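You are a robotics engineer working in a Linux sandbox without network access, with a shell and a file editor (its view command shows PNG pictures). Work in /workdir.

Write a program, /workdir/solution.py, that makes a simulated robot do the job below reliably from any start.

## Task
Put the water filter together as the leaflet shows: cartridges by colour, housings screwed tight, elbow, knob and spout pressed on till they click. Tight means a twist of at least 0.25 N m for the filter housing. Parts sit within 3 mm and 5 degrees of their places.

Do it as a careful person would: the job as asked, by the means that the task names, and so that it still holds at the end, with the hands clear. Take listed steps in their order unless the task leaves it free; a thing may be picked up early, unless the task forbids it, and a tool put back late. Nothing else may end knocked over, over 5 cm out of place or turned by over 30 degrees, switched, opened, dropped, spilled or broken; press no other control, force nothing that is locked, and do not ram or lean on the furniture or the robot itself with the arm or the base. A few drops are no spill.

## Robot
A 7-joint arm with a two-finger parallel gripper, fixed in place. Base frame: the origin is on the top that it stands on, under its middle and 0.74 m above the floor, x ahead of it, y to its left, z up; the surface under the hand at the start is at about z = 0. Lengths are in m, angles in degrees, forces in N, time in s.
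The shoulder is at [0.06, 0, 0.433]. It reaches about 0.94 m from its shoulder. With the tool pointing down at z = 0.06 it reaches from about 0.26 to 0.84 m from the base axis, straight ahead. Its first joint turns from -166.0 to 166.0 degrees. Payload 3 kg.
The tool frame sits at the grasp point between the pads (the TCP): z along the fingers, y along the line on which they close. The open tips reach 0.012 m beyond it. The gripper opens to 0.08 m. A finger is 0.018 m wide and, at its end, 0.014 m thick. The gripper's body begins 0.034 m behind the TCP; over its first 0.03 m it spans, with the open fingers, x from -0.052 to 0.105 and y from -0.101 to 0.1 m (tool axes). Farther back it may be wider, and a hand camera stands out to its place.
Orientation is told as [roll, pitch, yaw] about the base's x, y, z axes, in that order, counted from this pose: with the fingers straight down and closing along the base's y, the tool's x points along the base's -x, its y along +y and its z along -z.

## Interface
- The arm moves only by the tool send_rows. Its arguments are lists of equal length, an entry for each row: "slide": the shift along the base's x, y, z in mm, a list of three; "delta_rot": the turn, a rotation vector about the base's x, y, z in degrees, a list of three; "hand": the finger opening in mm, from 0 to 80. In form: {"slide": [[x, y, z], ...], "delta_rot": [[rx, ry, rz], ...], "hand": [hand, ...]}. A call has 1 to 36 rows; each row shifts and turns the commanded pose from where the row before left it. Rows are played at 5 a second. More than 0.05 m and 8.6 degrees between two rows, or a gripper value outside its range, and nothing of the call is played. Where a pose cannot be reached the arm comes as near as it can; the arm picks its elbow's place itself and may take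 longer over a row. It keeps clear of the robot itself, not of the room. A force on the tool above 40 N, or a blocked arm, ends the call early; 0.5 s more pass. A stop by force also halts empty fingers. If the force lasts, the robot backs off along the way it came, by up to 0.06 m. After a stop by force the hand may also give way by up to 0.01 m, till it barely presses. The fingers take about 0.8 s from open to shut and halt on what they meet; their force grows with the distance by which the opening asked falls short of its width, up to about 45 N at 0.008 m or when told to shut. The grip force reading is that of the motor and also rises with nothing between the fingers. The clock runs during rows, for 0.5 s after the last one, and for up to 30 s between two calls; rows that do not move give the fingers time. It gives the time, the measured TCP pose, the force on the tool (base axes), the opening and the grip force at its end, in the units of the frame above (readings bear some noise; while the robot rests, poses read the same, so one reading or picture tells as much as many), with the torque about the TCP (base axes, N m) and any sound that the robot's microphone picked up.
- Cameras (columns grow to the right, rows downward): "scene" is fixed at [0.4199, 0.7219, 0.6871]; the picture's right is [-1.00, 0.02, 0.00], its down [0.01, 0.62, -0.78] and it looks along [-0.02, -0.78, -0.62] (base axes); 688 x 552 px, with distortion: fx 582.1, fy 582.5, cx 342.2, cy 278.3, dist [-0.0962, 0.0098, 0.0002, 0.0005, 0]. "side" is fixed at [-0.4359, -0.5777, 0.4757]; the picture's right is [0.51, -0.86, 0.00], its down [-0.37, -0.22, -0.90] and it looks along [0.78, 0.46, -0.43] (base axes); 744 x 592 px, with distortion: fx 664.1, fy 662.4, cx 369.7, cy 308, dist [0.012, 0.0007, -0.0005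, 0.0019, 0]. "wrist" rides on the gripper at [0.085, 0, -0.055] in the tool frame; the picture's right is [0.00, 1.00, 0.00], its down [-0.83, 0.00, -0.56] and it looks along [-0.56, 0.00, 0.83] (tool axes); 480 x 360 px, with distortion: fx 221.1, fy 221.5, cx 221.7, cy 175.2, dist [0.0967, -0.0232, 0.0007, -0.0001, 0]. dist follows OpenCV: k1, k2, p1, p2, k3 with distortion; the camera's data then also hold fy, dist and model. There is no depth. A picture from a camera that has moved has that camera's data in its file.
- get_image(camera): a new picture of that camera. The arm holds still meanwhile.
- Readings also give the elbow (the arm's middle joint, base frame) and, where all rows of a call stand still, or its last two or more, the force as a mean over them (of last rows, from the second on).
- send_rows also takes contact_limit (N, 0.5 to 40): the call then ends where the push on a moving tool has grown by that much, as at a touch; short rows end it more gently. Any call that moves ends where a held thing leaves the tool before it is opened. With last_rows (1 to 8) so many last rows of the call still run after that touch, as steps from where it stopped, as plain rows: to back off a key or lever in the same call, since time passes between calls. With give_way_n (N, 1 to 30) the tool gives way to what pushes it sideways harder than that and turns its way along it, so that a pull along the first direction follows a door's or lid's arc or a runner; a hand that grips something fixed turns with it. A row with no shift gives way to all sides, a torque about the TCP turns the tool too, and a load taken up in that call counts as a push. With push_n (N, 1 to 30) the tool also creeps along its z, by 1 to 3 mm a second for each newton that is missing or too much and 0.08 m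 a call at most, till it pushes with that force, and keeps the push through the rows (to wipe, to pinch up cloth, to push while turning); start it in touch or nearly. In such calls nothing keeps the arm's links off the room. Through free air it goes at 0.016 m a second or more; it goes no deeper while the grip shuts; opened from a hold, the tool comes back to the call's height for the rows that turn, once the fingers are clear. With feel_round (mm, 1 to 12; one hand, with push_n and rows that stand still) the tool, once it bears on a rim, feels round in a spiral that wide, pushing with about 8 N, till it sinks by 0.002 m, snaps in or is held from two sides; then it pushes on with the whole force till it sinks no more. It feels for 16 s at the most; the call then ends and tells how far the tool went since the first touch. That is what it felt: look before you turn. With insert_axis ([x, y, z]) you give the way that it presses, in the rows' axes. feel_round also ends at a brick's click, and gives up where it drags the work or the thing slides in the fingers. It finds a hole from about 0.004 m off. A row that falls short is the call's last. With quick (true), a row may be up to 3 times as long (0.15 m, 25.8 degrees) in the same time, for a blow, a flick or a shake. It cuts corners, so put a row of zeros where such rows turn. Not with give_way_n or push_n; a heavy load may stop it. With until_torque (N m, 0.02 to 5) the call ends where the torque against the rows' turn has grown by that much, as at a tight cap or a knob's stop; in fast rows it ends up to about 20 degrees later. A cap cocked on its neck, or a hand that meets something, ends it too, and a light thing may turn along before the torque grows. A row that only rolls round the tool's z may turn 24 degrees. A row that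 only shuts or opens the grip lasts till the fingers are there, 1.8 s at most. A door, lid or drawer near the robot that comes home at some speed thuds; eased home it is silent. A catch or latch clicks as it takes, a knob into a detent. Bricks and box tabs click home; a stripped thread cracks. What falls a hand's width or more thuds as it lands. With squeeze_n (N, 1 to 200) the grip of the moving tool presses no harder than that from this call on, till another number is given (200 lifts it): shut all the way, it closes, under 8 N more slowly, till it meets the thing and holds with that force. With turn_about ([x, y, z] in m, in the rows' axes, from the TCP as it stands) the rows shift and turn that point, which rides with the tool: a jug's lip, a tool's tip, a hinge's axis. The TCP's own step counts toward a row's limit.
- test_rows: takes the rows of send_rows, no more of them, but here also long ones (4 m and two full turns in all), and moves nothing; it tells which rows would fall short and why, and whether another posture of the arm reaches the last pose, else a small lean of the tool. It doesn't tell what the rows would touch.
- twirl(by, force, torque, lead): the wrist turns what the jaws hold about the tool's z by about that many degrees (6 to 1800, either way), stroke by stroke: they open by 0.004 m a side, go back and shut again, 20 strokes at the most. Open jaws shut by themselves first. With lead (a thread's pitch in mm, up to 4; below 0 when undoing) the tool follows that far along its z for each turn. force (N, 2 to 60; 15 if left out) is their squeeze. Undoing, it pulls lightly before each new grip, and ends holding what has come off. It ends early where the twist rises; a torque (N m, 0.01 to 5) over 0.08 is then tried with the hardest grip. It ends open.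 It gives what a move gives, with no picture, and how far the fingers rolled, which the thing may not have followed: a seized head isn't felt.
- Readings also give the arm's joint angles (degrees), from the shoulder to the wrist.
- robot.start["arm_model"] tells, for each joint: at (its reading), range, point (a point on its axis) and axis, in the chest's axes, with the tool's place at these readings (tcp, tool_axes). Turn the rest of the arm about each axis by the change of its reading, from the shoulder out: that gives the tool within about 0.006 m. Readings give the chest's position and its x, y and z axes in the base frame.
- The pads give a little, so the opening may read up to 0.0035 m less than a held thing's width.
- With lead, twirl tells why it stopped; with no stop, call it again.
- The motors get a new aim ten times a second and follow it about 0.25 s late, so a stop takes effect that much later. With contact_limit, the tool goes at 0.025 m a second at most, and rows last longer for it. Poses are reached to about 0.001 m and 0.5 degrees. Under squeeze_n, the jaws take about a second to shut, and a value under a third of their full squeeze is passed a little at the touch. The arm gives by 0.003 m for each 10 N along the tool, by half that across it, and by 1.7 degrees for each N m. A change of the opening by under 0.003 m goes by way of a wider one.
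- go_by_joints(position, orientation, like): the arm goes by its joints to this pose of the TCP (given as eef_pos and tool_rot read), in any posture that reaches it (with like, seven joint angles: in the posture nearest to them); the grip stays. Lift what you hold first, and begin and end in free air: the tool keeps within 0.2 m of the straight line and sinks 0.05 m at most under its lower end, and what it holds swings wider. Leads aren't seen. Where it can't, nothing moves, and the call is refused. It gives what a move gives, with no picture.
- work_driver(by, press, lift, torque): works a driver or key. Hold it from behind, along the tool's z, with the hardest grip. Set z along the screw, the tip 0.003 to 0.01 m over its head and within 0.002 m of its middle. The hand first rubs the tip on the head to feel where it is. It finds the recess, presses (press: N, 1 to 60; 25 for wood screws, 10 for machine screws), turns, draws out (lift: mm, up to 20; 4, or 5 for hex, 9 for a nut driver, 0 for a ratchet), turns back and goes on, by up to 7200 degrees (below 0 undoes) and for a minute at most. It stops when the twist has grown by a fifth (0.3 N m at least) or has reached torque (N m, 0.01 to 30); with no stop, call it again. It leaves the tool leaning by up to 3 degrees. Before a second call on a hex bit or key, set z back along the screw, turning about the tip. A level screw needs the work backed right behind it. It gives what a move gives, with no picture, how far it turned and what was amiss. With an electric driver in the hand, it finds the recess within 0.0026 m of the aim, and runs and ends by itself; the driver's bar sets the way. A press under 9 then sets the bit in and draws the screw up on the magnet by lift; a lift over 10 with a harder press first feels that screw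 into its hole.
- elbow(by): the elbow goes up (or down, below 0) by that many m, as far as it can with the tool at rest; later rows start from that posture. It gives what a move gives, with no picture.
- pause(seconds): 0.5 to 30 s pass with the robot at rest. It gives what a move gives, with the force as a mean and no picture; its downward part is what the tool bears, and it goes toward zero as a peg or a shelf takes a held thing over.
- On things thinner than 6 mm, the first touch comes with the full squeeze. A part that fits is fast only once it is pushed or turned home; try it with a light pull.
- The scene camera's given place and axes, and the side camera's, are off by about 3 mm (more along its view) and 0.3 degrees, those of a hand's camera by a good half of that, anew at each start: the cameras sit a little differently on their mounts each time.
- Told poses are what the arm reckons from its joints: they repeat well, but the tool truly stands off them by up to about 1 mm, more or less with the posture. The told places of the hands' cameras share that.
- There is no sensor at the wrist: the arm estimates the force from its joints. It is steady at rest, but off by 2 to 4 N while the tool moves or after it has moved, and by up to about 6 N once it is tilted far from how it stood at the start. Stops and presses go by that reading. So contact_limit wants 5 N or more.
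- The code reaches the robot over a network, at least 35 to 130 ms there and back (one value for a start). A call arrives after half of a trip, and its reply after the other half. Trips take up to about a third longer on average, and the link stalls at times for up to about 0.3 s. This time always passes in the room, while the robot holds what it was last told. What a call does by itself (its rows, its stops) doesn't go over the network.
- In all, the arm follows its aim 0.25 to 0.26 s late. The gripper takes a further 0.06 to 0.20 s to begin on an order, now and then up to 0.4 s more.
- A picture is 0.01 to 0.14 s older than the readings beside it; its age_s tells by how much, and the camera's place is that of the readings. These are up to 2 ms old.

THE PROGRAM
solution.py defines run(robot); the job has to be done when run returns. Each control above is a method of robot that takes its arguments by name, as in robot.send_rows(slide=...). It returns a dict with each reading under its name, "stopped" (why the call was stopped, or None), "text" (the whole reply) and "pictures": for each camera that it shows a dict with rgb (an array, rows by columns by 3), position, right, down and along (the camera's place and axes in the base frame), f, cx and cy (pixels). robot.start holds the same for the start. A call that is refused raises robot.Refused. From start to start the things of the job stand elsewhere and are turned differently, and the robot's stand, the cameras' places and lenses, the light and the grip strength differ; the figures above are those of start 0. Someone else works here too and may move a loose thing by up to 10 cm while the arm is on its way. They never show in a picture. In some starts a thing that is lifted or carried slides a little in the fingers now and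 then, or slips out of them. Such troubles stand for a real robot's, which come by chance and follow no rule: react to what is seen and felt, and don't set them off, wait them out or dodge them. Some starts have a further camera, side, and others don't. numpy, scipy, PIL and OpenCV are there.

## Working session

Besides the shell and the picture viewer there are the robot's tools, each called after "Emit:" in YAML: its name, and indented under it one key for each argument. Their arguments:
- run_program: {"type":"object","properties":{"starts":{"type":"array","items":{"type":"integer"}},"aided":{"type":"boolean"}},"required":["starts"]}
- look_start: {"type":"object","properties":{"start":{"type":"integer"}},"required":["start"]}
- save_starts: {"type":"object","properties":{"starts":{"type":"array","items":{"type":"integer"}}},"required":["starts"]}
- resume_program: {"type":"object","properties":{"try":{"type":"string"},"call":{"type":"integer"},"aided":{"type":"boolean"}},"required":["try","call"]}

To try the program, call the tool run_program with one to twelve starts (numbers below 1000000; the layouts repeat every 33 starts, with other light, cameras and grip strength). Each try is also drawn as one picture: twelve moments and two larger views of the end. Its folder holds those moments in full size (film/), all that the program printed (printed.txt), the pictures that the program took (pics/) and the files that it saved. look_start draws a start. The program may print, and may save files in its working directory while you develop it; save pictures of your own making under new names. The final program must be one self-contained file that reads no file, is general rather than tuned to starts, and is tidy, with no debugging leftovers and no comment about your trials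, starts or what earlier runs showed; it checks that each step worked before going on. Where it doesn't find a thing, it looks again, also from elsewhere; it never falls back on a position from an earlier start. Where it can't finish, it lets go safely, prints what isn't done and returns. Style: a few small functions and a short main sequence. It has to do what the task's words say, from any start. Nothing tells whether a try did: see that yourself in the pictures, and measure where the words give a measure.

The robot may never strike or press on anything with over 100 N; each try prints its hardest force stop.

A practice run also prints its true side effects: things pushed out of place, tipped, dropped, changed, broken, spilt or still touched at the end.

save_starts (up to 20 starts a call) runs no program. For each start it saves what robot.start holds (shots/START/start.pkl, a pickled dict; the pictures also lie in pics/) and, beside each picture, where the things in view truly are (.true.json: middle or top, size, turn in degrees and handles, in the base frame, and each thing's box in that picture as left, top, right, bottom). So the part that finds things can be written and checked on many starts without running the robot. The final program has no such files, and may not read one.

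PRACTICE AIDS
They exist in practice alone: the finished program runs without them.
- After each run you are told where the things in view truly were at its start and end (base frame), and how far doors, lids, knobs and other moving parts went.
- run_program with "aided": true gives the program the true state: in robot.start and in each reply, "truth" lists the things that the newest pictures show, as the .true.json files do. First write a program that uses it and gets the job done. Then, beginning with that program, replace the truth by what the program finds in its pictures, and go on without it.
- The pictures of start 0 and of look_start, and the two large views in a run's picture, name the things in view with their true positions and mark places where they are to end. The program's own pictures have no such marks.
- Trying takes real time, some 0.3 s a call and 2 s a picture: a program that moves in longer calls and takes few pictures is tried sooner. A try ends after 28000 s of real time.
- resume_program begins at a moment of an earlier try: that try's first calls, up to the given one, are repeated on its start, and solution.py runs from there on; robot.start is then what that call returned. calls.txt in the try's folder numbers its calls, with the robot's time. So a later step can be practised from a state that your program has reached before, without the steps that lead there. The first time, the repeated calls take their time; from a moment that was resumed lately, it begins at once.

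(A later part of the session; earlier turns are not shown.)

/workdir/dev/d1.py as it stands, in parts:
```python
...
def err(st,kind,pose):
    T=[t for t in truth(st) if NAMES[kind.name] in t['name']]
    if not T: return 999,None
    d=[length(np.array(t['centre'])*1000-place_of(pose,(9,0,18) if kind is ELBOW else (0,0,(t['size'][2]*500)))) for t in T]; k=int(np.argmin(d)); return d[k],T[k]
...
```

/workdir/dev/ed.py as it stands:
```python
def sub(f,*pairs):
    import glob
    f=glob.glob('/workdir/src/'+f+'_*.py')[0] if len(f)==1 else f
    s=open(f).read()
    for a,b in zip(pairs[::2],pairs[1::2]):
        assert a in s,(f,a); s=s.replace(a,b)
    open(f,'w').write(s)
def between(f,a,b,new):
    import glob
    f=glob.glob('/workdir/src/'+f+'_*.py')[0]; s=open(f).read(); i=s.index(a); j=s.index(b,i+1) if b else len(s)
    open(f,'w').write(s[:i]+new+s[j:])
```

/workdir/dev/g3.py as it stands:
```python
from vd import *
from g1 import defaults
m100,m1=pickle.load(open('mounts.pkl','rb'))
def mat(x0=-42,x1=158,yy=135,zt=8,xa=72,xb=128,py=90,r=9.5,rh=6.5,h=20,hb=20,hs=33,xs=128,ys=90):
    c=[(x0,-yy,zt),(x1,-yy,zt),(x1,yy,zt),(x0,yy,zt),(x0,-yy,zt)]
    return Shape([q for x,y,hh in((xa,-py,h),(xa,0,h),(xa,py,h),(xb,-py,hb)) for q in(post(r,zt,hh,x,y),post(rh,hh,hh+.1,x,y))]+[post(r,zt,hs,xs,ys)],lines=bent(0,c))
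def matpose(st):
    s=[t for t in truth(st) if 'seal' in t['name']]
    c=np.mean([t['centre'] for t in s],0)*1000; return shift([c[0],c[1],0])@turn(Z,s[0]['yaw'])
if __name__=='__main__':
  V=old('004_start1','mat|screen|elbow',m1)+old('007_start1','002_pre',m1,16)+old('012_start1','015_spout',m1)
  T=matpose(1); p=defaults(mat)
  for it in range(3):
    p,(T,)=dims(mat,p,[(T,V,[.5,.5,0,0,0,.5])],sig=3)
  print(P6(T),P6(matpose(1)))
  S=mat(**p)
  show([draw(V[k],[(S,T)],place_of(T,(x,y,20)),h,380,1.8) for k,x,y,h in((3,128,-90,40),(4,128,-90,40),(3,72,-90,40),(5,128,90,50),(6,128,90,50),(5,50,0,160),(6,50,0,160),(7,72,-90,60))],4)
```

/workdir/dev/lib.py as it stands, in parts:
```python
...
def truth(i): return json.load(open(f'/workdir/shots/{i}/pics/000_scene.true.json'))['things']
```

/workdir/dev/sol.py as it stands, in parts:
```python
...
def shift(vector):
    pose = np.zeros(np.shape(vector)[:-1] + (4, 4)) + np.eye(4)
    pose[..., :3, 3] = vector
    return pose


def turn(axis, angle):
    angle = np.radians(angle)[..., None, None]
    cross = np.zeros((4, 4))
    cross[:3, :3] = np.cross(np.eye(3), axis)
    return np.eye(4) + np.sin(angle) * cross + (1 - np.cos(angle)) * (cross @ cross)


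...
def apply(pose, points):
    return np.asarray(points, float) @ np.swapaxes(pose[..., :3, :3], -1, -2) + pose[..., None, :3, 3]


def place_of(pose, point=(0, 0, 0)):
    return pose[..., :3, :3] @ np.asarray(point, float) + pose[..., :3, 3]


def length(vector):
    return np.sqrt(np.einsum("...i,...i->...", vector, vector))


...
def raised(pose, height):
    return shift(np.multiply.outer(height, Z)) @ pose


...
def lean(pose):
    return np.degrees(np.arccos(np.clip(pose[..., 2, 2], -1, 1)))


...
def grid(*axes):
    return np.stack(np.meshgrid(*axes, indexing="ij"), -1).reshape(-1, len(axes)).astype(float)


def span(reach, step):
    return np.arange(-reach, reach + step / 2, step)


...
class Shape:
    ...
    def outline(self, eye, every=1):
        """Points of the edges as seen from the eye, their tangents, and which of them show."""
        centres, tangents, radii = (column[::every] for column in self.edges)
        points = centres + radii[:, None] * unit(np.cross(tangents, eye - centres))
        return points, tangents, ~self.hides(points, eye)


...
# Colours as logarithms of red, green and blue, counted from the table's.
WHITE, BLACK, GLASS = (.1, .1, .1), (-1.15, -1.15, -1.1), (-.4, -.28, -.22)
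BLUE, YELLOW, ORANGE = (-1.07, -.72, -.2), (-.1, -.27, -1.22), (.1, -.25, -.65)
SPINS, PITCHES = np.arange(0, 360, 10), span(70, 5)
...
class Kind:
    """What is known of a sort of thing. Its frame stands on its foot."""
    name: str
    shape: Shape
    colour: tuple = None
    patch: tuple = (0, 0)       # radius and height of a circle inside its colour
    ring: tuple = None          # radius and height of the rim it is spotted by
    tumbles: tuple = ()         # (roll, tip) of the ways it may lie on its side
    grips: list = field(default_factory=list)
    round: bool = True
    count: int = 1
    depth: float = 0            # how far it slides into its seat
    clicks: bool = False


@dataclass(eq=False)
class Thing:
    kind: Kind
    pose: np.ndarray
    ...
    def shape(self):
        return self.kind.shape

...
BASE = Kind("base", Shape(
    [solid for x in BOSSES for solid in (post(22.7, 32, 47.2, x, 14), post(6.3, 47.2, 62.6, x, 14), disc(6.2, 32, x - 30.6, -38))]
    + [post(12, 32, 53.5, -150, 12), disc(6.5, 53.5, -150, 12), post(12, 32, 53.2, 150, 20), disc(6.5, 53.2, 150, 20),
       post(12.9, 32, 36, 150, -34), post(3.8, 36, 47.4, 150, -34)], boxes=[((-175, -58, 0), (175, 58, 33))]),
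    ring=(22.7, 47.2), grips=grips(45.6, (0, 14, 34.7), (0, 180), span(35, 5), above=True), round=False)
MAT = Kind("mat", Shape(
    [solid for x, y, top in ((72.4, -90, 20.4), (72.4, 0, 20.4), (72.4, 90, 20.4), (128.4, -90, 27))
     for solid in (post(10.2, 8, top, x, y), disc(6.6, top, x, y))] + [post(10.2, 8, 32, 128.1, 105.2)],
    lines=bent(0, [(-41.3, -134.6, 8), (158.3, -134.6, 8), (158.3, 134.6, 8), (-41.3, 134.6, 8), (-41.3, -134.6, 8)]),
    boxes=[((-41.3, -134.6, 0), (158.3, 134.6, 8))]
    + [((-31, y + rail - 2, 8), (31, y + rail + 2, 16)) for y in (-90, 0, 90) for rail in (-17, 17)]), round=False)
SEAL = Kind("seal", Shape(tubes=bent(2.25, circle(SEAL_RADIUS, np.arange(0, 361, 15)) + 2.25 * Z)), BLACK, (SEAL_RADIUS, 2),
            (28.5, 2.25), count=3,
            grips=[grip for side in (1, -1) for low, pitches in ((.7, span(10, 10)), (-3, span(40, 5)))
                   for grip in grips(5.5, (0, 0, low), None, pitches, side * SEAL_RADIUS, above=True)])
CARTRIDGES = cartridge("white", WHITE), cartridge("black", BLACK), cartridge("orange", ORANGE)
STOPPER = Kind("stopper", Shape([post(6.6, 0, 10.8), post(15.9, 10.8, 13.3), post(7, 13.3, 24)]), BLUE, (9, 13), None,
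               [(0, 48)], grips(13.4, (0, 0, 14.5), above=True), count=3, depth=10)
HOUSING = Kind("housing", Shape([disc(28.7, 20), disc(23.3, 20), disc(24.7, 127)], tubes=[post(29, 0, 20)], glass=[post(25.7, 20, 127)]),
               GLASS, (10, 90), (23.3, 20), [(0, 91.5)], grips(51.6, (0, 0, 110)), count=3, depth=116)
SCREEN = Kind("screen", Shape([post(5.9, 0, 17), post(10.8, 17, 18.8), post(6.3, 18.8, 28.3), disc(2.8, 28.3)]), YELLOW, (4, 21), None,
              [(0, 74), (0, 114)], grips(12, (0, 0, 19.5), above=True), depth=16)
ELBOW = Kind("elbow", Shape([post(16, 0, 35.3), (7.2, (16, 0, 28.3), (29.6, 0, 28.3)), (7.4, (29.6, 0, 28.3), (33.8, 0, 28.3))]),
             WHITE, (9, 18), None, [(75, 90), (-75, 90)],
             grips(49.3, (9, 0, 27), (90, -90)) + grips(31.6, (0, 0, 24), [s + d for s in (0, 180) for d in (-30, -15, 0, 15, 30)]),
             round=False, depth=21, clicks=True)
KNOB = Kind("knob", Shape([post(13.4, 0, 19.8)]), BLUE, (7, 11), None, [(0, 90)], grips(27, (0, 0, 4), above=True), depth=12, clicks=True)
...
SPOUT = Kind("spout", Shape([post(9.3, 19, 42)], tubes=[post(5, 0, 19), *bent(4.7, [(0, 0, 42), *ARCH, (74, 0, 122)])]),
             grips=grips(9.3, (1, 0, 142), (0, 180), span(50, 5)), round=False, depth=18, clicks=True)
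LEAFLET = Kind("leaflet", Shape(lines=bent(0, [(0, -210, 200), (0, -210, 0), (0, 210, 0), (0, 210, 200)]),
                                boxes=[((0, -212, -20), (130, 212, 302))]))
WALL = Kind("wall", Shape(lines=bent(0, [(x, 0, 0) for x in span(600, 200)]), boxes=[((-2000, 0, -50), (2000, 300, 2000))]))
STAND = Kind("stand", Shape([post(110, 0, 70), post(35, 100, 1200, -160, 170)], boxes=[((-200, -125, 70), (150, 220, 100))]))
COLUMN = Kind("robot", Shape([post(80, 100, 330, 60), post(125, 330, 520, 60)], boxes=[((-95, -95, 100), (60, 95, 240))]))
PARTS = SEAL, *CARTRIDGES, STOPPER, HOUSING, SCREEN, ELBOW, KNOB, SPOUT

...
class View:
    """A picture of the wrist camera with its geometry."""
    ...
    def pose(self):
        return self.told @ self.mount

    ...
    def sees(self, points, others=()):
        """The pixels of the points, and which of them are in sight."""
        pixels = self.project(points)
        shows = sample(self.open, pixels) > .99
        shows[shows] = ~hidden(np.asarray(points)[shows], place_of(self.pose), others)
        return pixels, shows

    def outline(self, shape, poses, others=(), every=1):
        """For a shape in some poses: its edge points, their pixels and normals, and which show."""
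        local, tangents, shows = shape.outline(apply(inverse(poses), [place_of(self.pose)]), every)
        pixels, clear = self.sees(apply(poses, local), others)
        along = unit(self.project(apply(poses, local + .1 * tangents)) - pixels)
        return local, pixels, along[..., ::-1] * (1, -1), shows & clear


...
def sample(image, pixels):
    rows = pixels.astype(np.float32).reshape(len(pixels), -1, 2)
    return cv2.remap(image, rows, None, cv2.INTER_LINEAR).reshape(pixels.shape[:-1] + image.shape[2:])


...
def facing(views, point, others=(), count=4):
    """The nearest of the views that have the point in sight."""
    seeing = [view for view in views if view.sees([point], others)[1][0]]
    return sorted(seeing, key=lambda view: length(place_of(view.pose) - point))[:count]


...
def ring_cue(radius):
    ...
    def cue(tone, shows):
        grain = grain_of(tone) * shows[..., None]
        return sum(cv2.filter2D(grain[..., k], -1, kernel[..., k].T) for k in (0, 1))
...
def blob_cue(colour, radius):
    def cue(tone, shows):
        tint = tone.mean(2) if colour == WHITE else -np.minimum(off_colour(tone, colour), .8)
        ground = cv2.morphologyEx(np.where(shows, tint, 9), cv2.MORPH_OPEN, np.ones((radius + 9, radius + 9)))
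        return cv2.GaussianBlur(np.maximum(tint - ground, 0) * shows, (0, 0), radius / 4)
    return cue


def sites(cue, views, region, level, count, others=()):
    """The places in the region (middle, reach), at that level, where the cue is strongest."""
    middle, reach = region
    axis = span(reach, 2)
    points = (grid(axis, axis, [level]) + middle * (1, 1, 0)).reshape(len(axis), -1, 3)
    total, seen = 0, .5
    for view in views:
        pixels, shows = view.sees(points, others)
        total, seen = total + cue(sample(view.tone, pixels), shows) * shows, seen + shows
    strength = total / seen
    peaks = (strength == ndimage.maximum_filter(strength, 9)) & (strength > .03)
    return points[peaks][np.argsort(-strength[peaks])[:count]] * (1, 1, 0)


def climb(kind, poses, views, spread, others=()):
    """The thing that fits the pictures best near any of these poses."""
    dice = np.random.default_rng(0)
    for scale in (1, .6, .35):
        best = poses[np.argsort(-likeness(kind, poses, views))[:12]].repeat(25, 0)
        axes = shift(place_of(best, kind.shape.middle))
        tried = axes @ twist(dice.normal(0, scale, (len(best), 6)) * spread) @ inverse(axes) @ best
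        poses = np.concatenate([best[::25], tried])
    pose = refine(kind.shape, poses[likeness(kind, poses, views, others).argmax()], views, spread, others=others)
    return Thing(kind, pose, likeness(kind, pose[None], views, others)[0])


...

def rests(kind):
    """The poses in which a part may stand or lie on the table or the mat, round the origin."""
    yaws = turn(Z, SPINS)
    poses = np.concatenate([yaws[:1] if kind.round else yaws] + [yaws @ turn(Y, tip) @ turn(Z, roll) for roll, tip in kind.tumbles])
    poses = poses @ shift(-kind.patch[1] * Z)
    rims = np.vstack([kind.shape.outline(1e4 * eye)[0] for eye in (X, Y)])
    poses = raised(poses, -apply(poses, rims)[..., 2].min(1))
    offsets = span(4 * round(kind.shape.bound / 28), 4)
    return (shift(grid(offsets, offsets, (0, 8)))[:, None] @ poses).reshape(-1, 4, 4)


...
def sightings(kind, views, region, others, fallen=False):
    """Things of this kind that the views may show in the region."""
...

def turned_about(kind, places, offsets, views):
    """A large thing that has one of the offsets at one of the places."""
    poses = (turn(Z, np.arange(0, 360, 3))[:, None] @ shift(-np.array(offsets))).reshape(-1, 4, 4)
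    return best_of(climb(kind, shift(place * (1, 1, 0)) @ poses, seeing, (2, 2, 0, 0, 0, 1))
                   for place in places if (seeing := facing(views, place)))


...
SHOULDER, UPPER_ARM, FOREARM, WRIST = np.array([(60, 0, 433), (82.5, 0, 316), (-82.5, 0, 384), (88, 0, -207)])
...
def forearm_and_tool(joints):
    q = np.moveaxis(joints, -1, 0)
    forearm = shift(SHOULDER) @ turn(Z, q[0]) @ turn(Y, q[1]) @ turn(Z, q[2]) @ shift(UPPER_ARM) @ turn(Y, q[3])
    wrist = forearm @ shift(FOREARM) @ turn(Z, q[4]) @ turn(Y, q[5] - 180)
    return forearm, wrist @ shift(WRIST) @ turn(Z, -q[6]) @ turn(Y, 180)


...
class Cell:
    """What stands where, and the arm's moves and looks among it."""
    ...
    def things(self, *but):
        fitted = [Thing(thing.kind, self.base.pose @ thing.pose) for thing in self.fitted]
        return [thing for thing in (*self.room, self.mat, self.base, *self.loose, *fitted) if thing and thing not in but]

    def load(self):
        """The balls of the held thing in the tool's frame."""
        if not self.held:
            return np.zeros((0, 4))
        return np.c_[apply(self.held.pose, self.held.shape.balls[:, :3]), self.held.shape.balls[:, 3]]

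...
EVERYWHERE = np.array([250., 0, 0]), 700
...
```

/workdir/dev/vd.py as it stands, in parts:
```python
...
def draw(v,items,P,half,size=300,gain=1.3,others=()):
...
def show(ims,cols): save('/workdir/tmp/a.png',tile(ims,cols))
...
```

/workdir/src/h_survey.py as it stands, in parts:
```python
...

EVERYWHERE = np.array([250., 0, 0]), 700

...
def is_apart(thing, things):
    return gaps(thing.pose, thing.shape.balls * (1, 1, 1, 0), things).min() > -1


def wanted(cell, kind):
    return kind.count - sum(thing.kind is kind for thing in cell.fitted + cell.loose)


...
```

Emit:
run_program:
  starts: [0,29]
  aided: true

```text
start 0: the program ran to its end; ended at 123 s after 95 calls; force stops 0; side effects: none; picture: runs/016_start0/film.png
truly, at the start (base frame, m): filter base middle [0.351, -0.005, 0.032], turned -25.0 degrees; housing seal middle [0.141, -0.194, 0.018], turned -137.0 degrees; white sediment cartridge middle [0.525, 0.044, 0.048], turned -72.0 degrees; cartridge stopper middle [0.356, -0.241, 0.012], turned 142.0 degrees; housing seal middle [0.203, -0.26, 0.018], turned -137.0 degrees; black carbon cartridge middle [0.628, 0.0, 0.048], turned -152.0 degrees; cartridge stopper middle [0.069, -0.447, 0.012], turned 48.0 degrees; housing seal middle [0.264, -0.325, 0.018], turned -137.0 degrees; orange ceramic cartridge middle [0.331, 0.256, 0.048], turned -170.0 degrees; cartridge stopper middle [0.242, -0.122, 0.012], turned -38.0 degrees; inlet screen middle [0.123, -0.272, 0.022], turned 2.0 degrees; filter housing middle [0.491, 0.13, 0.065], turned 101.0 degrees; filter housing middle [0.647, 0.179, 0.065], turned 143.0 degrees; filter housing middle [0.758, 0.056, 0.065], turned -171.0 degrees; inlet elbow middle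 [-0.106, -0.216, 0.018], turned 81.0 degrees; swan neck spout middle [0.209, -0.398, 0.102], turned 133.0 degrees
truly, at the end (base frame, m): filter base middle [0.351, -0.005, 0.032], turned -25.0 degrees; housing seal middle [0.141, -0.194, 0.018], turned -137.0 degrees; white sediment cartridge middle [0.525, 0.044, 0.048], turned -72.0 degrees; cartridge stopper middle [0.356, -0.241, 0.012], turned 142.0 degrees; housing seal middle [0.203, -0.26, 0.018], turned -137.0 degrees; black carbon cartridge middle [0.628, 0.0, 0.048], turned -152.0 degrees; cartridge stopper middle [0.069, -0.447, 0.012], turned 48.0 degrees; housing seal middle [0.264, -0.325, 0.018], turned -137.0 degrees; orange ceramic cartridge middle [0.331, 0.256, 0.048], turned -170.0 degrees; cartridge stopper middle [0.242, -0.122, 0.012], turned -38.0 degrees; inlet screen middle [0.123, -0.272, 0.022], turned 2.0 degrees; filter housing middle [0.491, 0.13, 0.065], turned 101.0 degrees; filter housing middle [0.647, 0.179, 0.065], turned 143.0 degrees; filter housing middle [0.758, 0.056, 0.065], turned -171.0 degrees; inlet elbow middle [-0.106, -0.216, 0.018], turned 81.0 degrees; swan neck spout middle [0.209, -0.398, 0.102], turned 133.0 degrees
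16 parts 0.44

start 29: the program ran to its end; ended at 409 s after 280 calls; force stops 0; side effects: none; picture: runs/016_start29/film.png
truly, at the start (base frame, m): filter base middle [0.294, 0.395, 0.032], turned -94.0 degrees; housing seal middle [0.182, 0.138, 0.018], turned -93.0 degrees; white sediment cartridge middle [0.176, 0.519, 0.048], turned -116.0 degrees; cartridge stopper middle [0.447, 0.032, 0.012], turned -85.0 degrees; housing seal middle [0.272, 0.132, 0.018], turned -93.0 degrees; black carbon cartridge middle [0.379, 0.663, 0.048], turned 82.0 degrees; cartridge stopper middle [0.461, 0.355, 0.012], turned -177.0 degrees; housing seal middle [0.362, 0.127, 0.018], turned -93.0 degrees; orange ceramic cartridge middle [0.087, 0.553, 0.048], turned -57.0 degrees; cartridge stopper middle [0.55, 0.098, 0.012], turned 15.0 degrees; inlet screen middle [0.302, 0.057, 0.022], turned -162.0 degrees; filter housing middle [0.094, 0.662, 0.065], turned 143.0 degrees; filter housing middle [0.196, 0.738, 0.065], turned 138.0 degrees; filter housing middle [0.319, 0.767, 0.065], turned 156.0 degrees; inlet elbow middle [0.178, -0.016, 0.026], turned 75.0 degrees; swan neck spout middle [0.372, 0.036, 0.102], turned 177.0 degrees
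truly, at the end (base frame, m): filter base middle [0.294, 0.395, 0.032], turned -94.0 degrees; housing seal middle [0.182, 0.138, 0.018], turned -93.0 degrees; white sediment cartridge middle [0.176, 0.519, 0.048], turned -116.0 degrees; cartridge stopper middle [0.447, 0.032, 0.012], turned -85.0 degrees; housing seal middle [0.272, 0.132, 0.018], turned -93.0 degrees; black carbon cartridge middle [0.379, 0.663, 0.048], turned 82.0 degrees; cartridge stopper middle [0.461, 0.355, 0.012], turned -177.0 degrees; housing seal middle [0.362, 0.127, 0.018], turned -93.0 degrees; orange ceramic cartridge middle [0.087, 0.553, 0.048], turned -57.0 degrees; cartridge stopper middle [0.55, 0.098, 0.012], turned 15.0 degrees; inlet screen middle [0.302, 0.057, 0.022], turned -162.0 degrees; filter housing middle [0.094, 0.662, 0.065], turned 143.0 degrees; filter housing middle [0.196, 0.738, 0.065], turned 138.0 degrees; filter housing middle [0.319, 0.767, 0.065], turned 156.0 degrees; inlet elbow middle [0.178, -0.016, 0.026], turned 75.0 degrees; swan neck spout middle [0.372, 0.036, 0.102], turned 177.0 degrees
15 parts 0.31
```

```bash
cd /workdir; grep -v '#' runs/016_start0/log.txt | cut -c1-150; grep -v '#' runs/016_start29/log.txt | cut -c1-150 | awk 'NR<26 || NR>58'; grep go_b runs/016_start0/log.txt | awk '{print $5}' | sort -n | tail -3; grep -c . runs/016_start0/log.txt; sed -n 1,8p runs/016_start0/log.txt
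```

```text
  42.2 >> turned_about base    -> <base 347.5 -4.4 0.0 lean 0.0 yaw -24.7 L0.60> (2s)
  42.2 >> turned_about base    -> <base 530.6 -185.5 -0.0 lean 0.0 yaw -138.1 L0.15> (2s)
  42.2 >> find_base   -> <base 347.5 -4.4 0.0 lean 0.0 yaw -24.7 L0.60> (8s)
  42.2 >> find_leaflet  -> <leaflet 480.9 -216.9 0.0 lean 30.0 yaw -43.5 L0.60> (2s)
  42.2 >> turned_about mat    -> <mat 201.2 -257.0 0.0 lean 0.0 yaw -136.7 L0.56> (2s)
  42.2 >> find_wall  <mat 201.2 -257.0 0.0 lean 0.0 yaw -136.7 L0.56>  -> <wall 479.5 -552.6 0.0 lean 0.0 yaw -136.7 L0.56> (0s)
  42.2 >> find_parts   False ->  (53s)
  42.2       <black cartridge 623.9 1.3 0.0 lean 0.0 yaw 3.0 L0.84>
  42.2       <orange cartridge 327.9 255.3 0.0 lean 0.0 yaw 2.4 L0.78>
  42.2       <seal 201.1 -257.7 16.0 lean 0.0 yaw 12.0 L0.75>
  42.2       <seal 262.9 -323.0 16.0 lean 0.0 yaw 9.8 L0.74>
  42.2       <knob 60.5 -346.7 8.2 lean 20.4 yaw 8.7 L0.73>
  42.2       <seal 139.8 -192.1 16.0 lean 0.0 yaw -7.1 L0.73>
  42.2       <screen 122.6 -269.8 12.6 lean 1.5 yaw 8.1 L0.71>
  42.2       <stopper 353.5 -238.8 0.0 lean 0.0 yaw 2.9 L0.66>
  42.2       <housing 487.2 130.0 0.0 lean 0.0 yaw -1.7 L0.64>
  42.2       <stopper 69.0 -444.4 0.0 lean 0.0 yaw 11.2 L0.63>
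  42.2       <white cartridge 522.3 44.5 0.0 lean 0.0 yaw -4.7 L0.61>
  42.2       <housing 754.9 57.3 0.0 lean 0.0 yaw 1.7 L0.60>
  42.2       <stopper 240.1 -119.9 0.0 lean 0.0 yaw -6.1 L0.59>
  42.2       <elbow 827.0 154.4 21.8 lean 62.5 yaw -218.8 L0.54>
  42.2       <spout 180.3 -421.3 14.2 lean 2.1 yaw 43.0 L0.50>
  42.2       <housing 140.2 -192.7 0.0 lean 0.0 yaw 1.7 L0.44>
  99.0 >> calibrate   ->  (2s)
  99.0 mount -0.26 1.86 2.46 0.05 -0.03 -0.13
 122.9 >> find_parts   False ->  (67s)
 122.9       <black cartridge 625.7 1.2 0.0 lean 0.0 yaw -1.6 L0.88>
 122.9       <orange cartridge 329.6 256.4 0.0 lean 0.0 yaw 3.7 L0.78>
 122.9       <seal 200.5 -259.8 16.0 lean 0.0 yaw 13.6 L0.72>
 122.9       <knob 60.0 -349.4 4.3 lean 20.7 yaw 14.3 L0.71>
 122.9       <stopper 68.7 -446.5 0.0 lean 0.0 yaw 0.9 L0.69>
 122.9       <stopper 241.5 -121.7 0.0 lean 0.0 yaw -7.5 L0.69>
 122.9       <seal 262.2 -325.0 16.0 lean 0.0 yaw -3.0 L0.69>
 122.9       <seal 138.7 -193.8 16.0 lean 0.0 yaw 2.0 L0.68>
 122.9       <housing 754.9 56.8 0.0 lean 0.0 yaw 3.5 L0.63>
 122.9       <stopper 355.2 -241.1 0.0 lean 0.0 yaw 5.7 L0.62>
 122.9       <white cartridge 523.9 43.9 0.0 lean 0.0 yaw 2.4 L0.62>
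 122.9       <spout 181.0 -423.1 14.1 lean 1.9 yaw 42.1 L0.55>
 122.9       <elbow 813.8 172.7 25.0 lean 56.7 yaw -82.4 L0.55>
 122.9       <housing 488.9 130.2 0.0 lean 0.0 yaw -9.8 L0.53>
 122.9       <housing 643.8 179.6 0.0 lean 0.0 yaw 6.4 L0.48>
 122.9       <screen 122.0 -271.7 8.0 lean 0.0 yaw -8.3 L0.44>
 122.9 >> survey  ->  (141s)
 122.9 real time 253 cpu 142
  39.0 >> turned_about base    -> <base 290.7 393.1 0.0 lean 0.0 yaw -94.0 L0.62> (2s)
  39.0 >> turned_about base    -> <base 290.1 393.5 0.0 lean 0.0 yaw -93.8 L0.62> (2s)
  39.0 >> find_base   -> <base 290.7 393.1 0.0 lean 0.0 yaw -94.0 L0.62> (9s)
  39.0 >> find_leaflet  -> <leaflet 504.8 382.2 0.0 lean 30.0 yaw 1.4 L0.55> (1s)
  39.0 >> turned_about mat    -> <mat 268.3 132.1 0.0 lean 0.0 yaw -93.3 L0.56> (3s)
  39.0 >> find_wall  <mat 268.3 132.1 0.0 lean 0.0 yaw -93.3 L0.56>  -> <wall 727.6 105.6 0.0 lean 0.0 yaw -93.3 L0.59> (0s)
  39.0 >> find_parts   False ->  (54s)
  39.0       <black cartridge 376.0 659.7 0.0 lean 0.0 yaw 6.3 L0.83>
  39.0       <knob 462.0 357.3 0.1 lean 29.1 yaw -1.9 L0.82>
  39.0       <orange cartridge 85.9 549.9 0.0 lean 0.0 yaw 0.3 L0.76>
  39.0       <seal 358.1 126.4 16.0 lean 0.0 yaw 2.3 L0.68>
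  39.0       <stopper 545.5 98.5 0.0 lean 0.0 yaw 9.8 L0.67>
  39.0       <screen 297.9 58.0 14.0 lean 1.2 yaw -0.8 L0.66>
  39.0       <seal 269.5 131.0 16.0 lean 0.0 yaw 4.3 L0.65>
  39.0       <stopper 440.5 32.8 8.0 lean 0.0 yaw 3.5 L0.63>
  39.0       <housing 92.5 658.7 0.0 lean 0.0 yaw 2.1 L0.60>
  39.0       <white cartridge 174.1 516.7 0.0 lean 0.0 yaw -3.0 L0.59>
  39.0       <seal 180.7 135.3 16.0 lean 0.0 yaw -6.3 L0.58>
  39.0       <spout 364.8 -1.2 13.9 lean 2.7 yaw 86.4 L0.51>
  39.0       <stopper 358.5 -82.4 0.0 lean 0.0 yaw -9.4 L0.49>
  39.0       <housing 269.3 131.7 0.0 lean 0.0 yaw 11.2 L0.38>
  39.0       <housing 358.1 126.6 -0.0 lean 0.0 yaw 14.0 L0.33>
  92.6 >> calibrate   ->  (2s)
  92.6 mount -0.20 2.29 1.59 -0.09 -0.00 0.04
 171.5 >> find_parts   False ->  (83s)
 408.7       <orange cartridge 86.3 553.2 0.0 lean 0.0 yaw 15.7 L0.77>
 408.7       <knob 359.8 -82.7 0.0 lean 0.0 yaw -5.8 L0.76>
 408.7       <stopper 549.2 99.4 0.0 lean 0.0 yaw 12.1 L0.71>
 408.7       <seal 271.0 133.6 16.0 lean 0.0 yaw -2.3 L0.69>
 408.7       <screen 300.7 58.2 8.0 lean 0.0 yaw 0.7 L0.65>
 408.7       <white cartridge 175.0 519.9 0.0 lean 0.0 yaw 7.8 L0.64>
 408.7       <seal 361.1 127.9 16.0 lean 0.0 yaw 5.5 L0.64>
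 408.7       <stopper 445.4 33.3 0.0 lean 0.0 yaw -2.3 L0.63>
 408.7       <seal 180.5 137.8 16.0 lean 0.0 yaw -1.8 L0.63>
 408.7       <stopper 460.0 356.0 0.0 lean 0.0 yaw 0.2 L0.62>
 408.7       <housing 92.9 662.1 0.0 lean 0.0 yaw 0.8 L0.62>
 408.7       <spout 368.4 -0.7 15.2 lean 2.0 yaw 86.5 L0.44>
 408.7       <housing 181.6 138.1 0.0 lean 0.0 yaw -1.1 L0.38>
 408.7       <housing 271.0 132.8 0.0 lean 0.0 yaw 13.7 L0.31>
 408.7 >> survey  ->  (740s)
 408.7 real time 1087 cpu 741
9
10
10
139
   1.1 #1 send 0.0 0.0 0.0 n1 | p 460.8 -151.8 352.6 r 0 0 0 F 1 1 1 w 80.0
   3.0 #2 go_b dq 3 | p 372.0 261.5 364.1 r -1 14 51 F 2 2 2 w 80.0
   5.0 #3 go_b dq 5 | p -32.6 368.6 369.5 r -0 30 104 F 1 0 -0 w 80.0
   5.7 #4 go_b dq 5 | p -31.9 368.7 369.6 r 0 30 104 F 0 1 1 w 80.0
   5.7 #5 view 1
   7.3 #6 go_b dq 1 | p 152.1 368.3 369.5 r 0 30 76 F -2 0 -0 w 80.0
   8.1 #7 go_b dq 1 | p 152.1 368.7 370.0 r -0 30 76 F -1 1 -0 w 80.0
   8.1 #8 view 2
```

```bash
cd /workdir/dev; cat >> vd.py <<'E'
def views(run,a=1,b=999,mount=None):
    V=[]; fs=sorted(glob.glob(f'/workdir/runs/{run}/w_*.pkl'))
    if mount is None: mount=pickle.load(open(fs[-1],'rb'))['mount']
    for f in fs:
        n=int(f[-7:-4])
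        if a<=n<=b:
            d=pickle.load(open(f,'rb')); v=View(d,d['tool'],d['width'],mount); v.raw=d['rgb']; v.truth=d.get('truth'); v.n=n; v.width=d['width']; V.append(v)
    return V
KINDS={k.name:k for k in (*PARTS,BASE,MAT,LEAFLET,WALL,STAND,COLUMN)}
def state(run,name='survey_*'):
    d=pickle.load(open(sorted(glob.glob(f'/workdir/runs/{run}/{name}.pkl'))[0],'rb')); T=lambda t:t and Thing(KINDS[t[0]],t[1],t[2])
    c=Cell.__new__(Cell); c.balked=[]
    for k in('room','loose','fitted'): setattr(c,k,[T(t) for t in d[k]])
    for k in('base','mat','held'): setattr(c,k,T(d[k]))
    c.arm=type('A',(),dict(joints=d['joints'],mount=d['mount'],width=80,tool=forearm_and_tool(d['joints'])[1]))(); c.d=d
    return c
def crops(V,P,half,n=4,size=220,items=(),gain=1.3): 
    return [draw(v,items,P,half,size,gain) for v in facing(V,np.array(P,float),count=n)]
E
cat > t3.py <<'E'
from vd import *
V=views('016_start0'); W=views('016_start29',1,23)
ims=[]
for VV,P,h in((V,(-106,-216,18),60),(V,(813,172,20),70),(W,(178,-16,26),60),(W,(196,738,60),110),(W,(319,767,60),110)):
    c=crops(VV,P,h,5); print(len(c),[v.n for v in facing(VV,np.array(P,float),count=5)]); ims+=c+[np.zeros_like(c[0])]*(5-len(c))
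show(ims,5)
E
python3 t3.py
```

```text
5 [24, 26, 9, 8, 7]
3 [14, 13, 26]
5 [5, 4, 6, 7, 3]
2 [19, 17]
3 [21, 16, 15]
```

View /workdir/tmp/a.png

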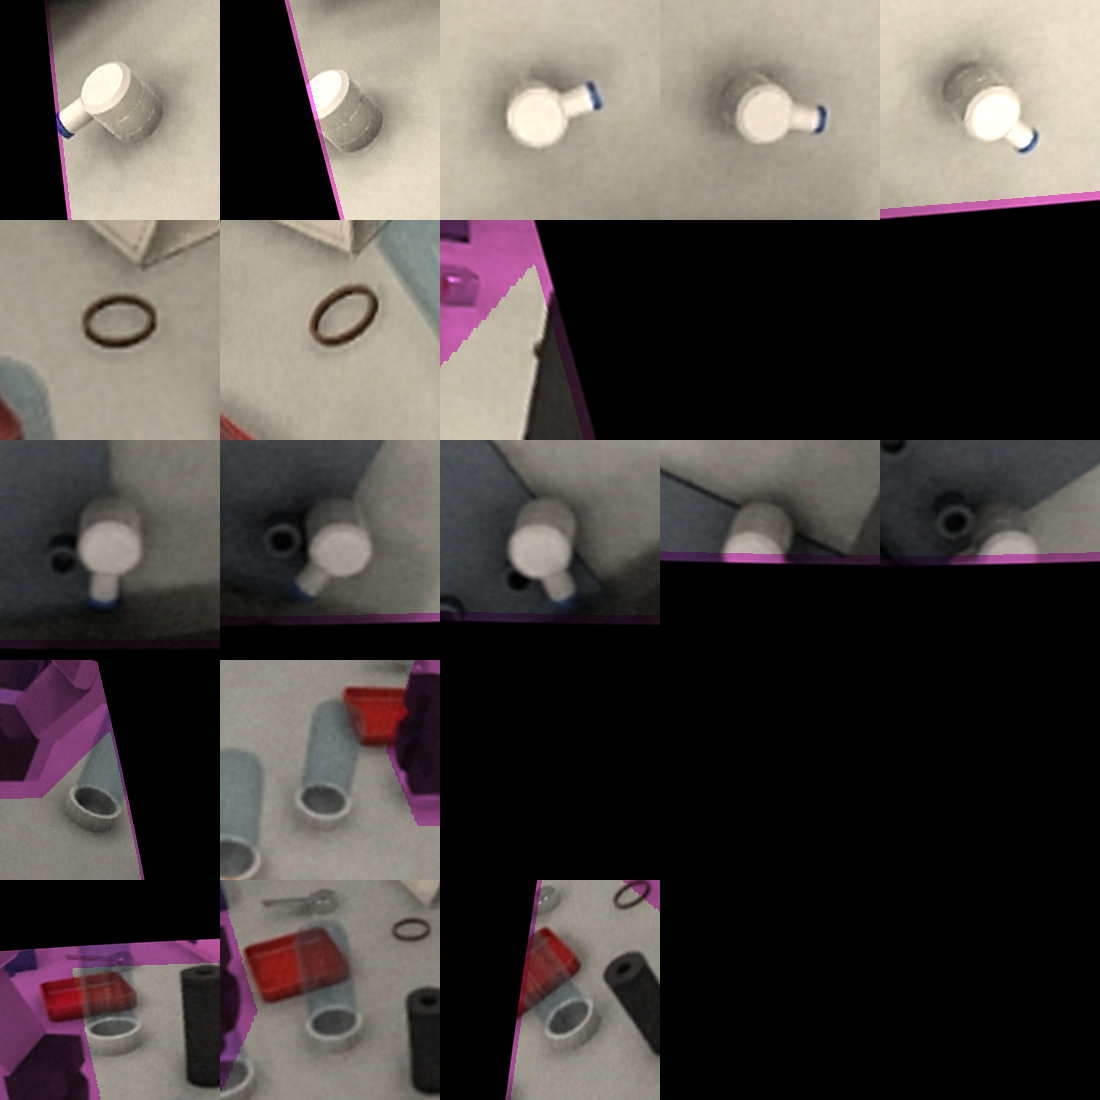

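```bash
cd /workdir/dev; cat > /tmp/e1.py <<'E'
import sys; sys.path.insert(0,'/workdir/dev')
from ed import *
between('d','def sites','def climb','''def sites(cue, views, region, level, count, others=()):
    """The places in the region (middle, reach), at that level, where the cue is strongest."""
    middle, reach = region
    axis = span(reach, 8)
    points = (grid(axis, axis, [level]) + middle * (1, 1, 0)).reshape(len(axis), -1, 3)
    total, seen = np.zeros((2, 4 * len(axis), 4 * len(axis)))
    for view in views:
        pixels, shows = view.sees(points, others)
        weights = shows * np.maximum(1 - length(points - place_of(view.pose)) / 900, 0)
        for window in ndimage.find_objects(np.ceil(weights).astype(int)):
            fine = tuple(slice(4 * part.start, 4 * part.stop) for part in window)
            fine_pixels, fine_weights = (cv2.resize(image[window], None, fx=4, fy=4) for image in (pixels, weights))
            total[fine] += cue(sample(view.tone, fine_pixels), fine_weights > 0) * fine_weights
            seen[fine] += fine_weights
    strength = total / (seen + .25)
    peaks = (strength == ndimage.maximum_filter(strength, 9)) & (strength > .03)
    cells = np.argwhere(peaks)[np.argsort(-strength[peaks])[:count]]
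    return np.c_[points[0, 0, :2] + 2 * cells - 3, np.zeros(len(cells))]


''')
sub('h','EVERYWHERE = np.array([250., 0, 0]), 700','EVERYWHERE = SHOULDER, 960')
E
python3 /tmp/e1.py; cat > t3.py <<'E'
from vd import *
from d1 import err
import time
for st in(0,29):
    V=views(f'016_start{st}',1,23); c=state(f'016_start{st}'); loose=c.loose; c.loose=[]
    for k in (SEAL,*CARTRIDGES,HOUSING,STOPPER,KNOB,SCREEN,ELBOW):
        t=time.time(); S=sightings(k,V,EVERYWHERE,c.things()); print(k.name,'%.0fs'%(time.time()-t),*['%.2f(%.0f)'%(t.likeness,err(st,k,t.pose)[0]) for t in S])
        for t in sorted(S,key=lambda t:-t.likeness):
            if wanted(c,k) and is_apart(t,c.things(c.mat)): c.loose.append(t)
    T=[t for t in truth(st) if 'elbow' in t['name']][0]['centre']
    for cue,lev in((ring_cue(16),35.3),(ring_cue(16),43.3),(blob_cue(WHITE,16),20),(blob_cue(WHITE,16),35),(blob_cue(BLUE,6),30)):
        print(length(sites(cue,V,EVERYWHERE,lev,14,c.things(c.loose[-1]))-np.array(T)*(1000,1000,0)).round())
E
OMP_NUM_THREADS=1 python3 t3.py
```

```text
seal 7s 0.76(1) 0.73(1) 0.71(1) 0.55(624) 0.57(744) 0.38(476) 0.49(623) 0.35(792)
white cartridge 8s 0.62(1) 0.49(109) 0.47(289) -0.10(1066) 0.14(231) 0.13(873)
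black cartridge 7s 0.88(3) 0.33(393) -0.13(1099) 0.04(183) -0.08(985)
orange cartridge 5s 0.78(1) 0.01(1148) -0.04(425) -0.12(617)
housing 14s 0.48(3) 0.63(3) 0.62(2) 0.44(485) 0.32(509) 0.39(478) 0.42(127) 0.14(701)
stopper 23s 0.67(1) 0.63(1) 0.66(1) 0.54(96) 0.08(132) 0.08(135) 0.12(140) -0.09(122)
knob 10s -0.46(999) -0.36(999) -0.56(999) 0.74(999) 0.11(999) 0.16(999)
screen 23s 0.37(333) 0.62(1) 0.26(345) 0.12(393) 0.24(501) 0.43(494)
elbow 18s 0.11(246) 0.25(311) 0.07(283) 0.09(384) 0.05(224) 0.53(1019)
[  9. 986. 523. 377. 283. 830. 884. 566. 230. 304. 615. 571. 311. 458.]
[ 12. 975. 555. 595. 826. 299. 512. 605. 376. 879. 328. 559. 316. 282.]
[ 256.  316.  278.  381.  238. 1002.  281.  302.  272.  192.  324.  674.  672.  249.]
[465. 289. 310. 240. 380. 458. 273. 983. 629. 380. 505. 516. 284. 590.]
[285. 457. 370. 219. 591. 420. 404. 453. 277.  27. 248. 366. 265. 221.]
seal 6s 0.67(1) 0.67(1) 0.64(1) 0.45(640) 0.26(535) 0.40(602) 0.58(772) 0.36(593)
white cartridge 7s 0.67(2) 0.30(97) 0.39(249) 0.15(1003) 0.23(930) -0.15(1023)
black cartridge 6s 0.39(313) 0.82(1) -0.04(1244) -0.00(1171) -0.15(1127)
orange cartridge 5s 0.81(2) -0.11(978) -0.02(906) -0.01(1084)
housing 13s 0.59(1) 0.52(1) 0.04(1) 0.32(558) 0.32(597) 0.24(531) 0.14(429) 0.17(694)
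stopper 22s 0.65(2) 0.68(2) 0.65(1) 0.53(144) -0.16(281) -0.04(245) -0.09(180) 0.02(284)
knob 8s -0.36(999) 0.75(999) -0.31(999) -0.36(999) -0.01(999) 0.03(999)
screen 23s 0.66(2) 0.17(293) -0.72(525) 0.32(455) 0.29(348) 0.36(401)
elbow 15s -0.08(162) 0.08(202) -0.73(176) -0.08(163) 0.12(14) 0.08(716)
[  7. 772. 378. 162. 192. 927. 229. 268.  28. 485. 453. 573. 575. 147.]
[ 11. 271. 762. 697. 283.  29. 622. 647. 234. 646. 536. 538. 277. 905.]
[162. 201. 179. 156.  16. 704. 111. 233. 144.   3. 143.  47.  49. 240.]
[  1. 175. 204. 163.  57. 695. 396. 142. 232. 477. 113. 326. 558. 272.]
[266. 459. 384. 190.  31. 523. 161. 268. 420. 253. 159. 143. 210. 185.]
```

```bash
cd /workdir/dev; cat > /tmp/e1.py <<'E'
import sys; sys.path.insert(0,'/workdir/dev')
from ed import *
sub('d','(strength > .03)','(strength > max(.03, .25 * strength.max()))')
between('d','def rests','def turned_about','''def rests(kind, lying=True):
    """The poses in which a part may stand or lie on the table or the mat, round the origin."""
    yaws = turn(Z, SPINS)
    poses = [yaws[:1] if kind.round else yaws] + [yaws @ turn(Y, tip) @ turn(Z, roll) for roll, tip in kind.tumbles if lying]
    poses = np.concatenate(poses) @ shift(-kind.patch[1] * Z)
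    rims = np.vstack([kind.shape.outline(1e4 * eye)[0] for eye in (X, Y)])
    poses = raised(poses, -apply(poses, rims)[..., 2].min(1))
    offsets = span(4 * round(kind.shape.bound / 28), 4)
    return (shift(grid(offsets, offsets, kind.floors))[:, None] @ poses).reshape(-1, 4, 4)


def settle(kind, poses, views, others=()):
    """As climb, for a part that most likely rests squarely but may lean on something."""
    square = climb(kind, poses, views, (2.5, 2.5, 0, 0, 0, 5), others)
    if square.likeness > .15:
        leaning = climb(kind, square.pose[None], views, (2, 2, 3, 10, 10, 5), others)
        if leaning.likeness > square.likeness + .06:
            return leaning
    return square


def sightings(kind, views, region, others, fallen=False):
    """Things of this kind that the views may show in the region, the most likely first."""
    searches = []
    if kind.ring:
        radius, height = kind.ring
        searches += [(ring_cue(radius), floor + height, rests(kind, False)) for floor in kind.floors[:3 if fallen else 1]]
    if kind.tumbles and (fallen or not kind.tall):
        searches += [(blob_cue(kind.colour, min(kind.patch[0] + 7, 21)), 20, rests(kind))]
    found = [settle(kind, shift(site) @ poses, seeing, others) for cue, level, poses in searches
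             for site in sites(cue, views, region, level, kind.count + 3, others) if (seeing := facing(views, site + 25 * Z, others))]
    return sorted(found, key=lambda thing: -thing.likeness)


''')
sub('b','''    tumbles: tuple = ()         # (roll, tip) of the ways it may lie on its side
    grips: list = field(default_factory=list)
''','''    tumbles: tuple = ()         # (roll, tip) of the ways it may lie on its side
    grips: list = field(default_factory=list)
    floors: tuple = (0, 8)      # heights that it may rest on, the usual one first
''','''    clicks: bool = False
''','''    clicks: bool = False

    @property
    def tall(self):
        return self.shape.middle[2] > 40
''','(28.5, 2.25), count=3,','(28.5, 2.25), floors=(16, 8, 0), count=3,',
'WHITE, (9, 18), None, [(75','WHITE, (9, 18), (16, 35.3), [(75',
'GLASS, (10, 90), (23.3, 20)','WHITE, (27, 20), (23.3, 20)',
'WHITE, BLACK, GLASS = (.1, .1, .1), (-1.15, -1.15, -1.1), (-.4, -.28, -.22)','WHITE, BLACK = (.1, .1, .1), (-1.15, -1.15, -1.1)',
'PARTS = SEAL, *CARTRIDGES, STOPPER, HOUSING, SCREEN, ELBOW, KNOB, SPOUT','PARTS = SPOUT, SEAL, *CARTRIDGES, HOUSING, STOPPER, KNOB, SCREEN, ELBOW')
E
python3 /tmp/e1.py; cat > t3.py <<'E'
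from vd import *
from d1 import err
import time
for st in(0,29):
    V=views(f'016_start{st}',1,23); c=state(f'016_start{st}'); loose=c.loose; c.loose=[]
    for k in PARTS[1:]:
        t=time.time(); S=sightings(k,V,EVERYWHERE,c.things()); print(k.name,'%.0fs'%(time.time()-t),*['%.2f(%.0f,%.0f°)'%(t.likeness,err(st,k,t.pose)[0],lean(t.pose)) for t in S])
        for t in S:
            if wanted(c,k) and is_apart(t,c.things(c.mat)): c.loose.append(t)
    V=views(f'016_start{st}'); ims=[]
    for t in c.loose:
        if t.kind.colour==BLUE:
            W=facing(V,t.middle,c.things(t),2); print(t.kind.name,[round(length(place_of(w.pose)-t.middle)) for w in W],end=' ')
            for k in(STOPPER,KNOB):
                f=settle(k,shift(t.middle*(1,1,0))@rests(k),W,c.things(t)); print('%.2f %.0f°'%(f.likeness,lean(f.pose)),end=' ')
                if t.kind is KNOB and st==0: ims+=[draw(w,[(k.shape,f.pose)],t.middle,35,250) for w in W]
            print()
    if ims: show(ims,4)
E
OMP_NUM_THREADS=1 python3 t3.py
```

```text
seal 10s 0.76(1,0°) 0.72(1,0°) 0.71(1,0°) 0.60(752,0°) 0.55(624,0°) 0.38(476,0°)
white cartridge 10s 0.62(1,0°) 0.50(109,0°) 0.47(289,0°) -0.09(1054,0°)
black cartridge 7s 0.88(3,0°) 0.33(393,0°) -0.13(1099,0°)
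orange cartridge 5s 0.78(1,0°) 0.02(1153,0°)
housing 15s 0.64(3,0°) 0.63(3,0°) 0.63(3,0°) 0.09(491,0°) 0.03(508,0°) -0.54(478,0°)
stopper 18s 0.67(1,0°) 0.66(1,0°) 0.63(1,0°) 0.54(96,0°) 0.08(135,48°) 0.07(131,0°)
knob 6s 0.74(999,21°) -0.36(999,0°) -0.46(999,0°) -0.56(999,0°)
screen 15s 0.62(1,0°) 0.37(333,74°) 0.26(345,114°) 0.12(393,114°)
elbow 23s 0.47(1,0°) 0.18(313,0°) 0.14(987,0°) 0.13(526,0°) 0.11(246,0°) 0.10(383,0°) 0.10(384,0°) 0.07(283,0°)
stopper [257, 333] 0.67 0° 0.54 34° 
stopper [255, 288] 0.65 0° 0.47 22° 
stopper [247, 257] 0.71 0° 0.59 38° 
knob [260, 302] 0.46 48° 0.62 21° 
seal 10s 0.68(1,0°) 0.67(1,0°) 0.64(1,0°) 0.44(640,0°) 0.40(602,0°) 0.26(535,0°)
white cartridge 8s 0.67(2,0°) 0.40(249,0°) 0.30(97,0°) 0.15(1003,0°)
black cartridge 6s 0.82(1,0°) 0.40(313,0°) -0.04(1244,0°)
orange cartridge 4s 0.81(2,0°) -0.11(975,0°)
housing 13s 0.59(4,0°) 0.53(4,0°) 0.52(3,0°) 0.04(558,0°) 0.02(598,0°) -0.12(531,0°)
stopper 19s 0.68(2,0°) 0.65(2,0°) 0.65(1,0°) 0.53(144,31°) -0.05(245,48°) -0.16(281,0°)
knob 7s 0.75(999,0°) -0.31(999,0°) -0.36(999,0°) -0.36(999,0°)
screen 16s 0.66(2,0°) 0.32(455,74°) 0.17(293,0°) -0.74(525,114°)
elbow 26s 0.67(1,0°) 0.22(776,0°) 0.11(176,0°) 0.08(202,0°) 0.04(386,0°) -0.03(159,90°) -0.08(163,90°) -0.12(155,0°)
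stopper [257, 268] 0.72 0° 0.61 36° 
stopper [259, 261] 0.62 0° 0.37 87° 
stopper [254, 317] 0.59 0° 0.50 0° 
knob [179, 259] 0.49 33° 0.70 0° 
```

View /workdir/tmp/a.png

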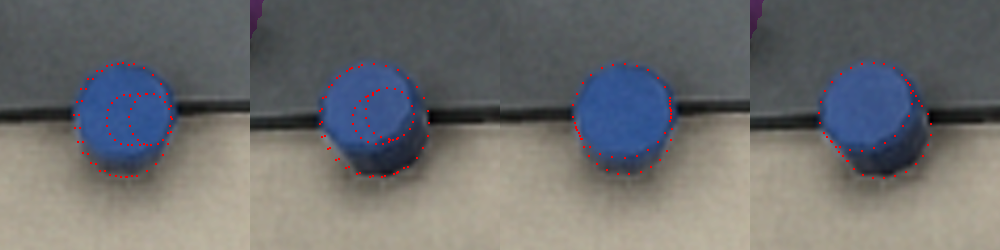

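```bash
cd /workdir; sed -n '/^def run/,$p' runs/012_start1/solution.py | cut -c1-220 | head -70; cut -c1-170 runs/012_start1/log.txt | sed -n '1,400p' | grep -n -i -E 'snap|twirl|stopped|pop|touch' | head -30
```

```text
def run(robot):
    A=setup(robot)
    try:
        if abs(A.things('filter base')[0]['centre'][0]-.4)>.01: near(A)
        else:
            v=[0,2,3.5][variant()]; A.log('variant',v); small(A,v)
    except Exception: A.log(traceback.format_exc()); print('crash')
8:line 7.3 p 268.3 -120.3 46.1 r 0.1 -28.1 149.8 F -0.3 0.8 0.2 Tz -0.13 w 30.0 0.1 stopped in row 9: F passed its limit at 42 N (the readings are from after the stop); 
16:INS screen 21.6 p 286.9 -291.4 68.8 r -0.1 -27.9 46.3 F -0.4 -0.1 1.5 Tz 0.08 w 0.0 20.7 stopped in row 25: F changed by as much as was asked; the commanded pose now lies
17:  more 24.3 p 286.9 -291.5 68.8 r -0.1 -27.9 46.3 F -0.6 -0.1 2.1 Tz 0.02 w 0.0 21.0 stopped in row 11: F changed by as much as was asked; the commanded pose now lies on 
18:  more 27.0 p 286.8 -291.5 68.8 r -0.1 -27.9 46.3 F -1.3 -0.5 1.9 Tz 0.01 w 0.0 20.5 stopped in row 11: F changed by as much as was asked; the commanded pose now lies on 
36:INS elbow 53.5 p 280.1 -284.8 75.0 r -0.1 -28.1 46.1 F -0.7 -1.0 5.9 Tz 0.24 w 49.3 26.8 heard: snap stopped in row 31: F changed by as much as was asked; the commanded p
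63:INS knob 84.7 p 528.1 -106.0 65.1 r 0.0 -24.8 -99.9 F -0.5 3.8 2.5 Tz 0.07 w 27.1 27.1 stopped in row 13: F changed by as much as was asked; the commanded pose now lies o
65:  more 90.5 p 527.9 -104.5 54.8 r 0.2 -25.2 -100.4 F 0.0 5.6 8.2 Tz 0.07 w 27.1 26.8 heard: snap
89:INS spout 123.7 p 488.0 -68.2 180.9 r -0.2 -0.2 -43.5 F -0.3 -1.6 1.1 Tz 0.01 w 9.5 27.3 stopped in row 29: F changed by as much as was asked; the commanded pose now lies
90:  more 126.9 p 488.0 -68.1 181.0 r 0.3 -0.2 -43.8 F -5.5 1.9 16.3 Tz 0.13 w 9.5 26.8 heard: snap
108:INS cart 152.4 p 388.7 -180.9 127.6 r 0.0 0.0 -43.9 F -0.6 -0.9 1.5 Tz 0.05 w 39.0 26.7 stopped in row 24: F changed by as much as was asked; the commanded pose now lies 
122:INS stopper 173.2 p 389.5 -182.0 162.0 r 0.1 -0.2 -43.8 F -0.3 -0.2 1.8 Tz -0.03 w 13.2 17.9 stopped in row 19: F changed by as much as was asked; the commanded pose now 
```

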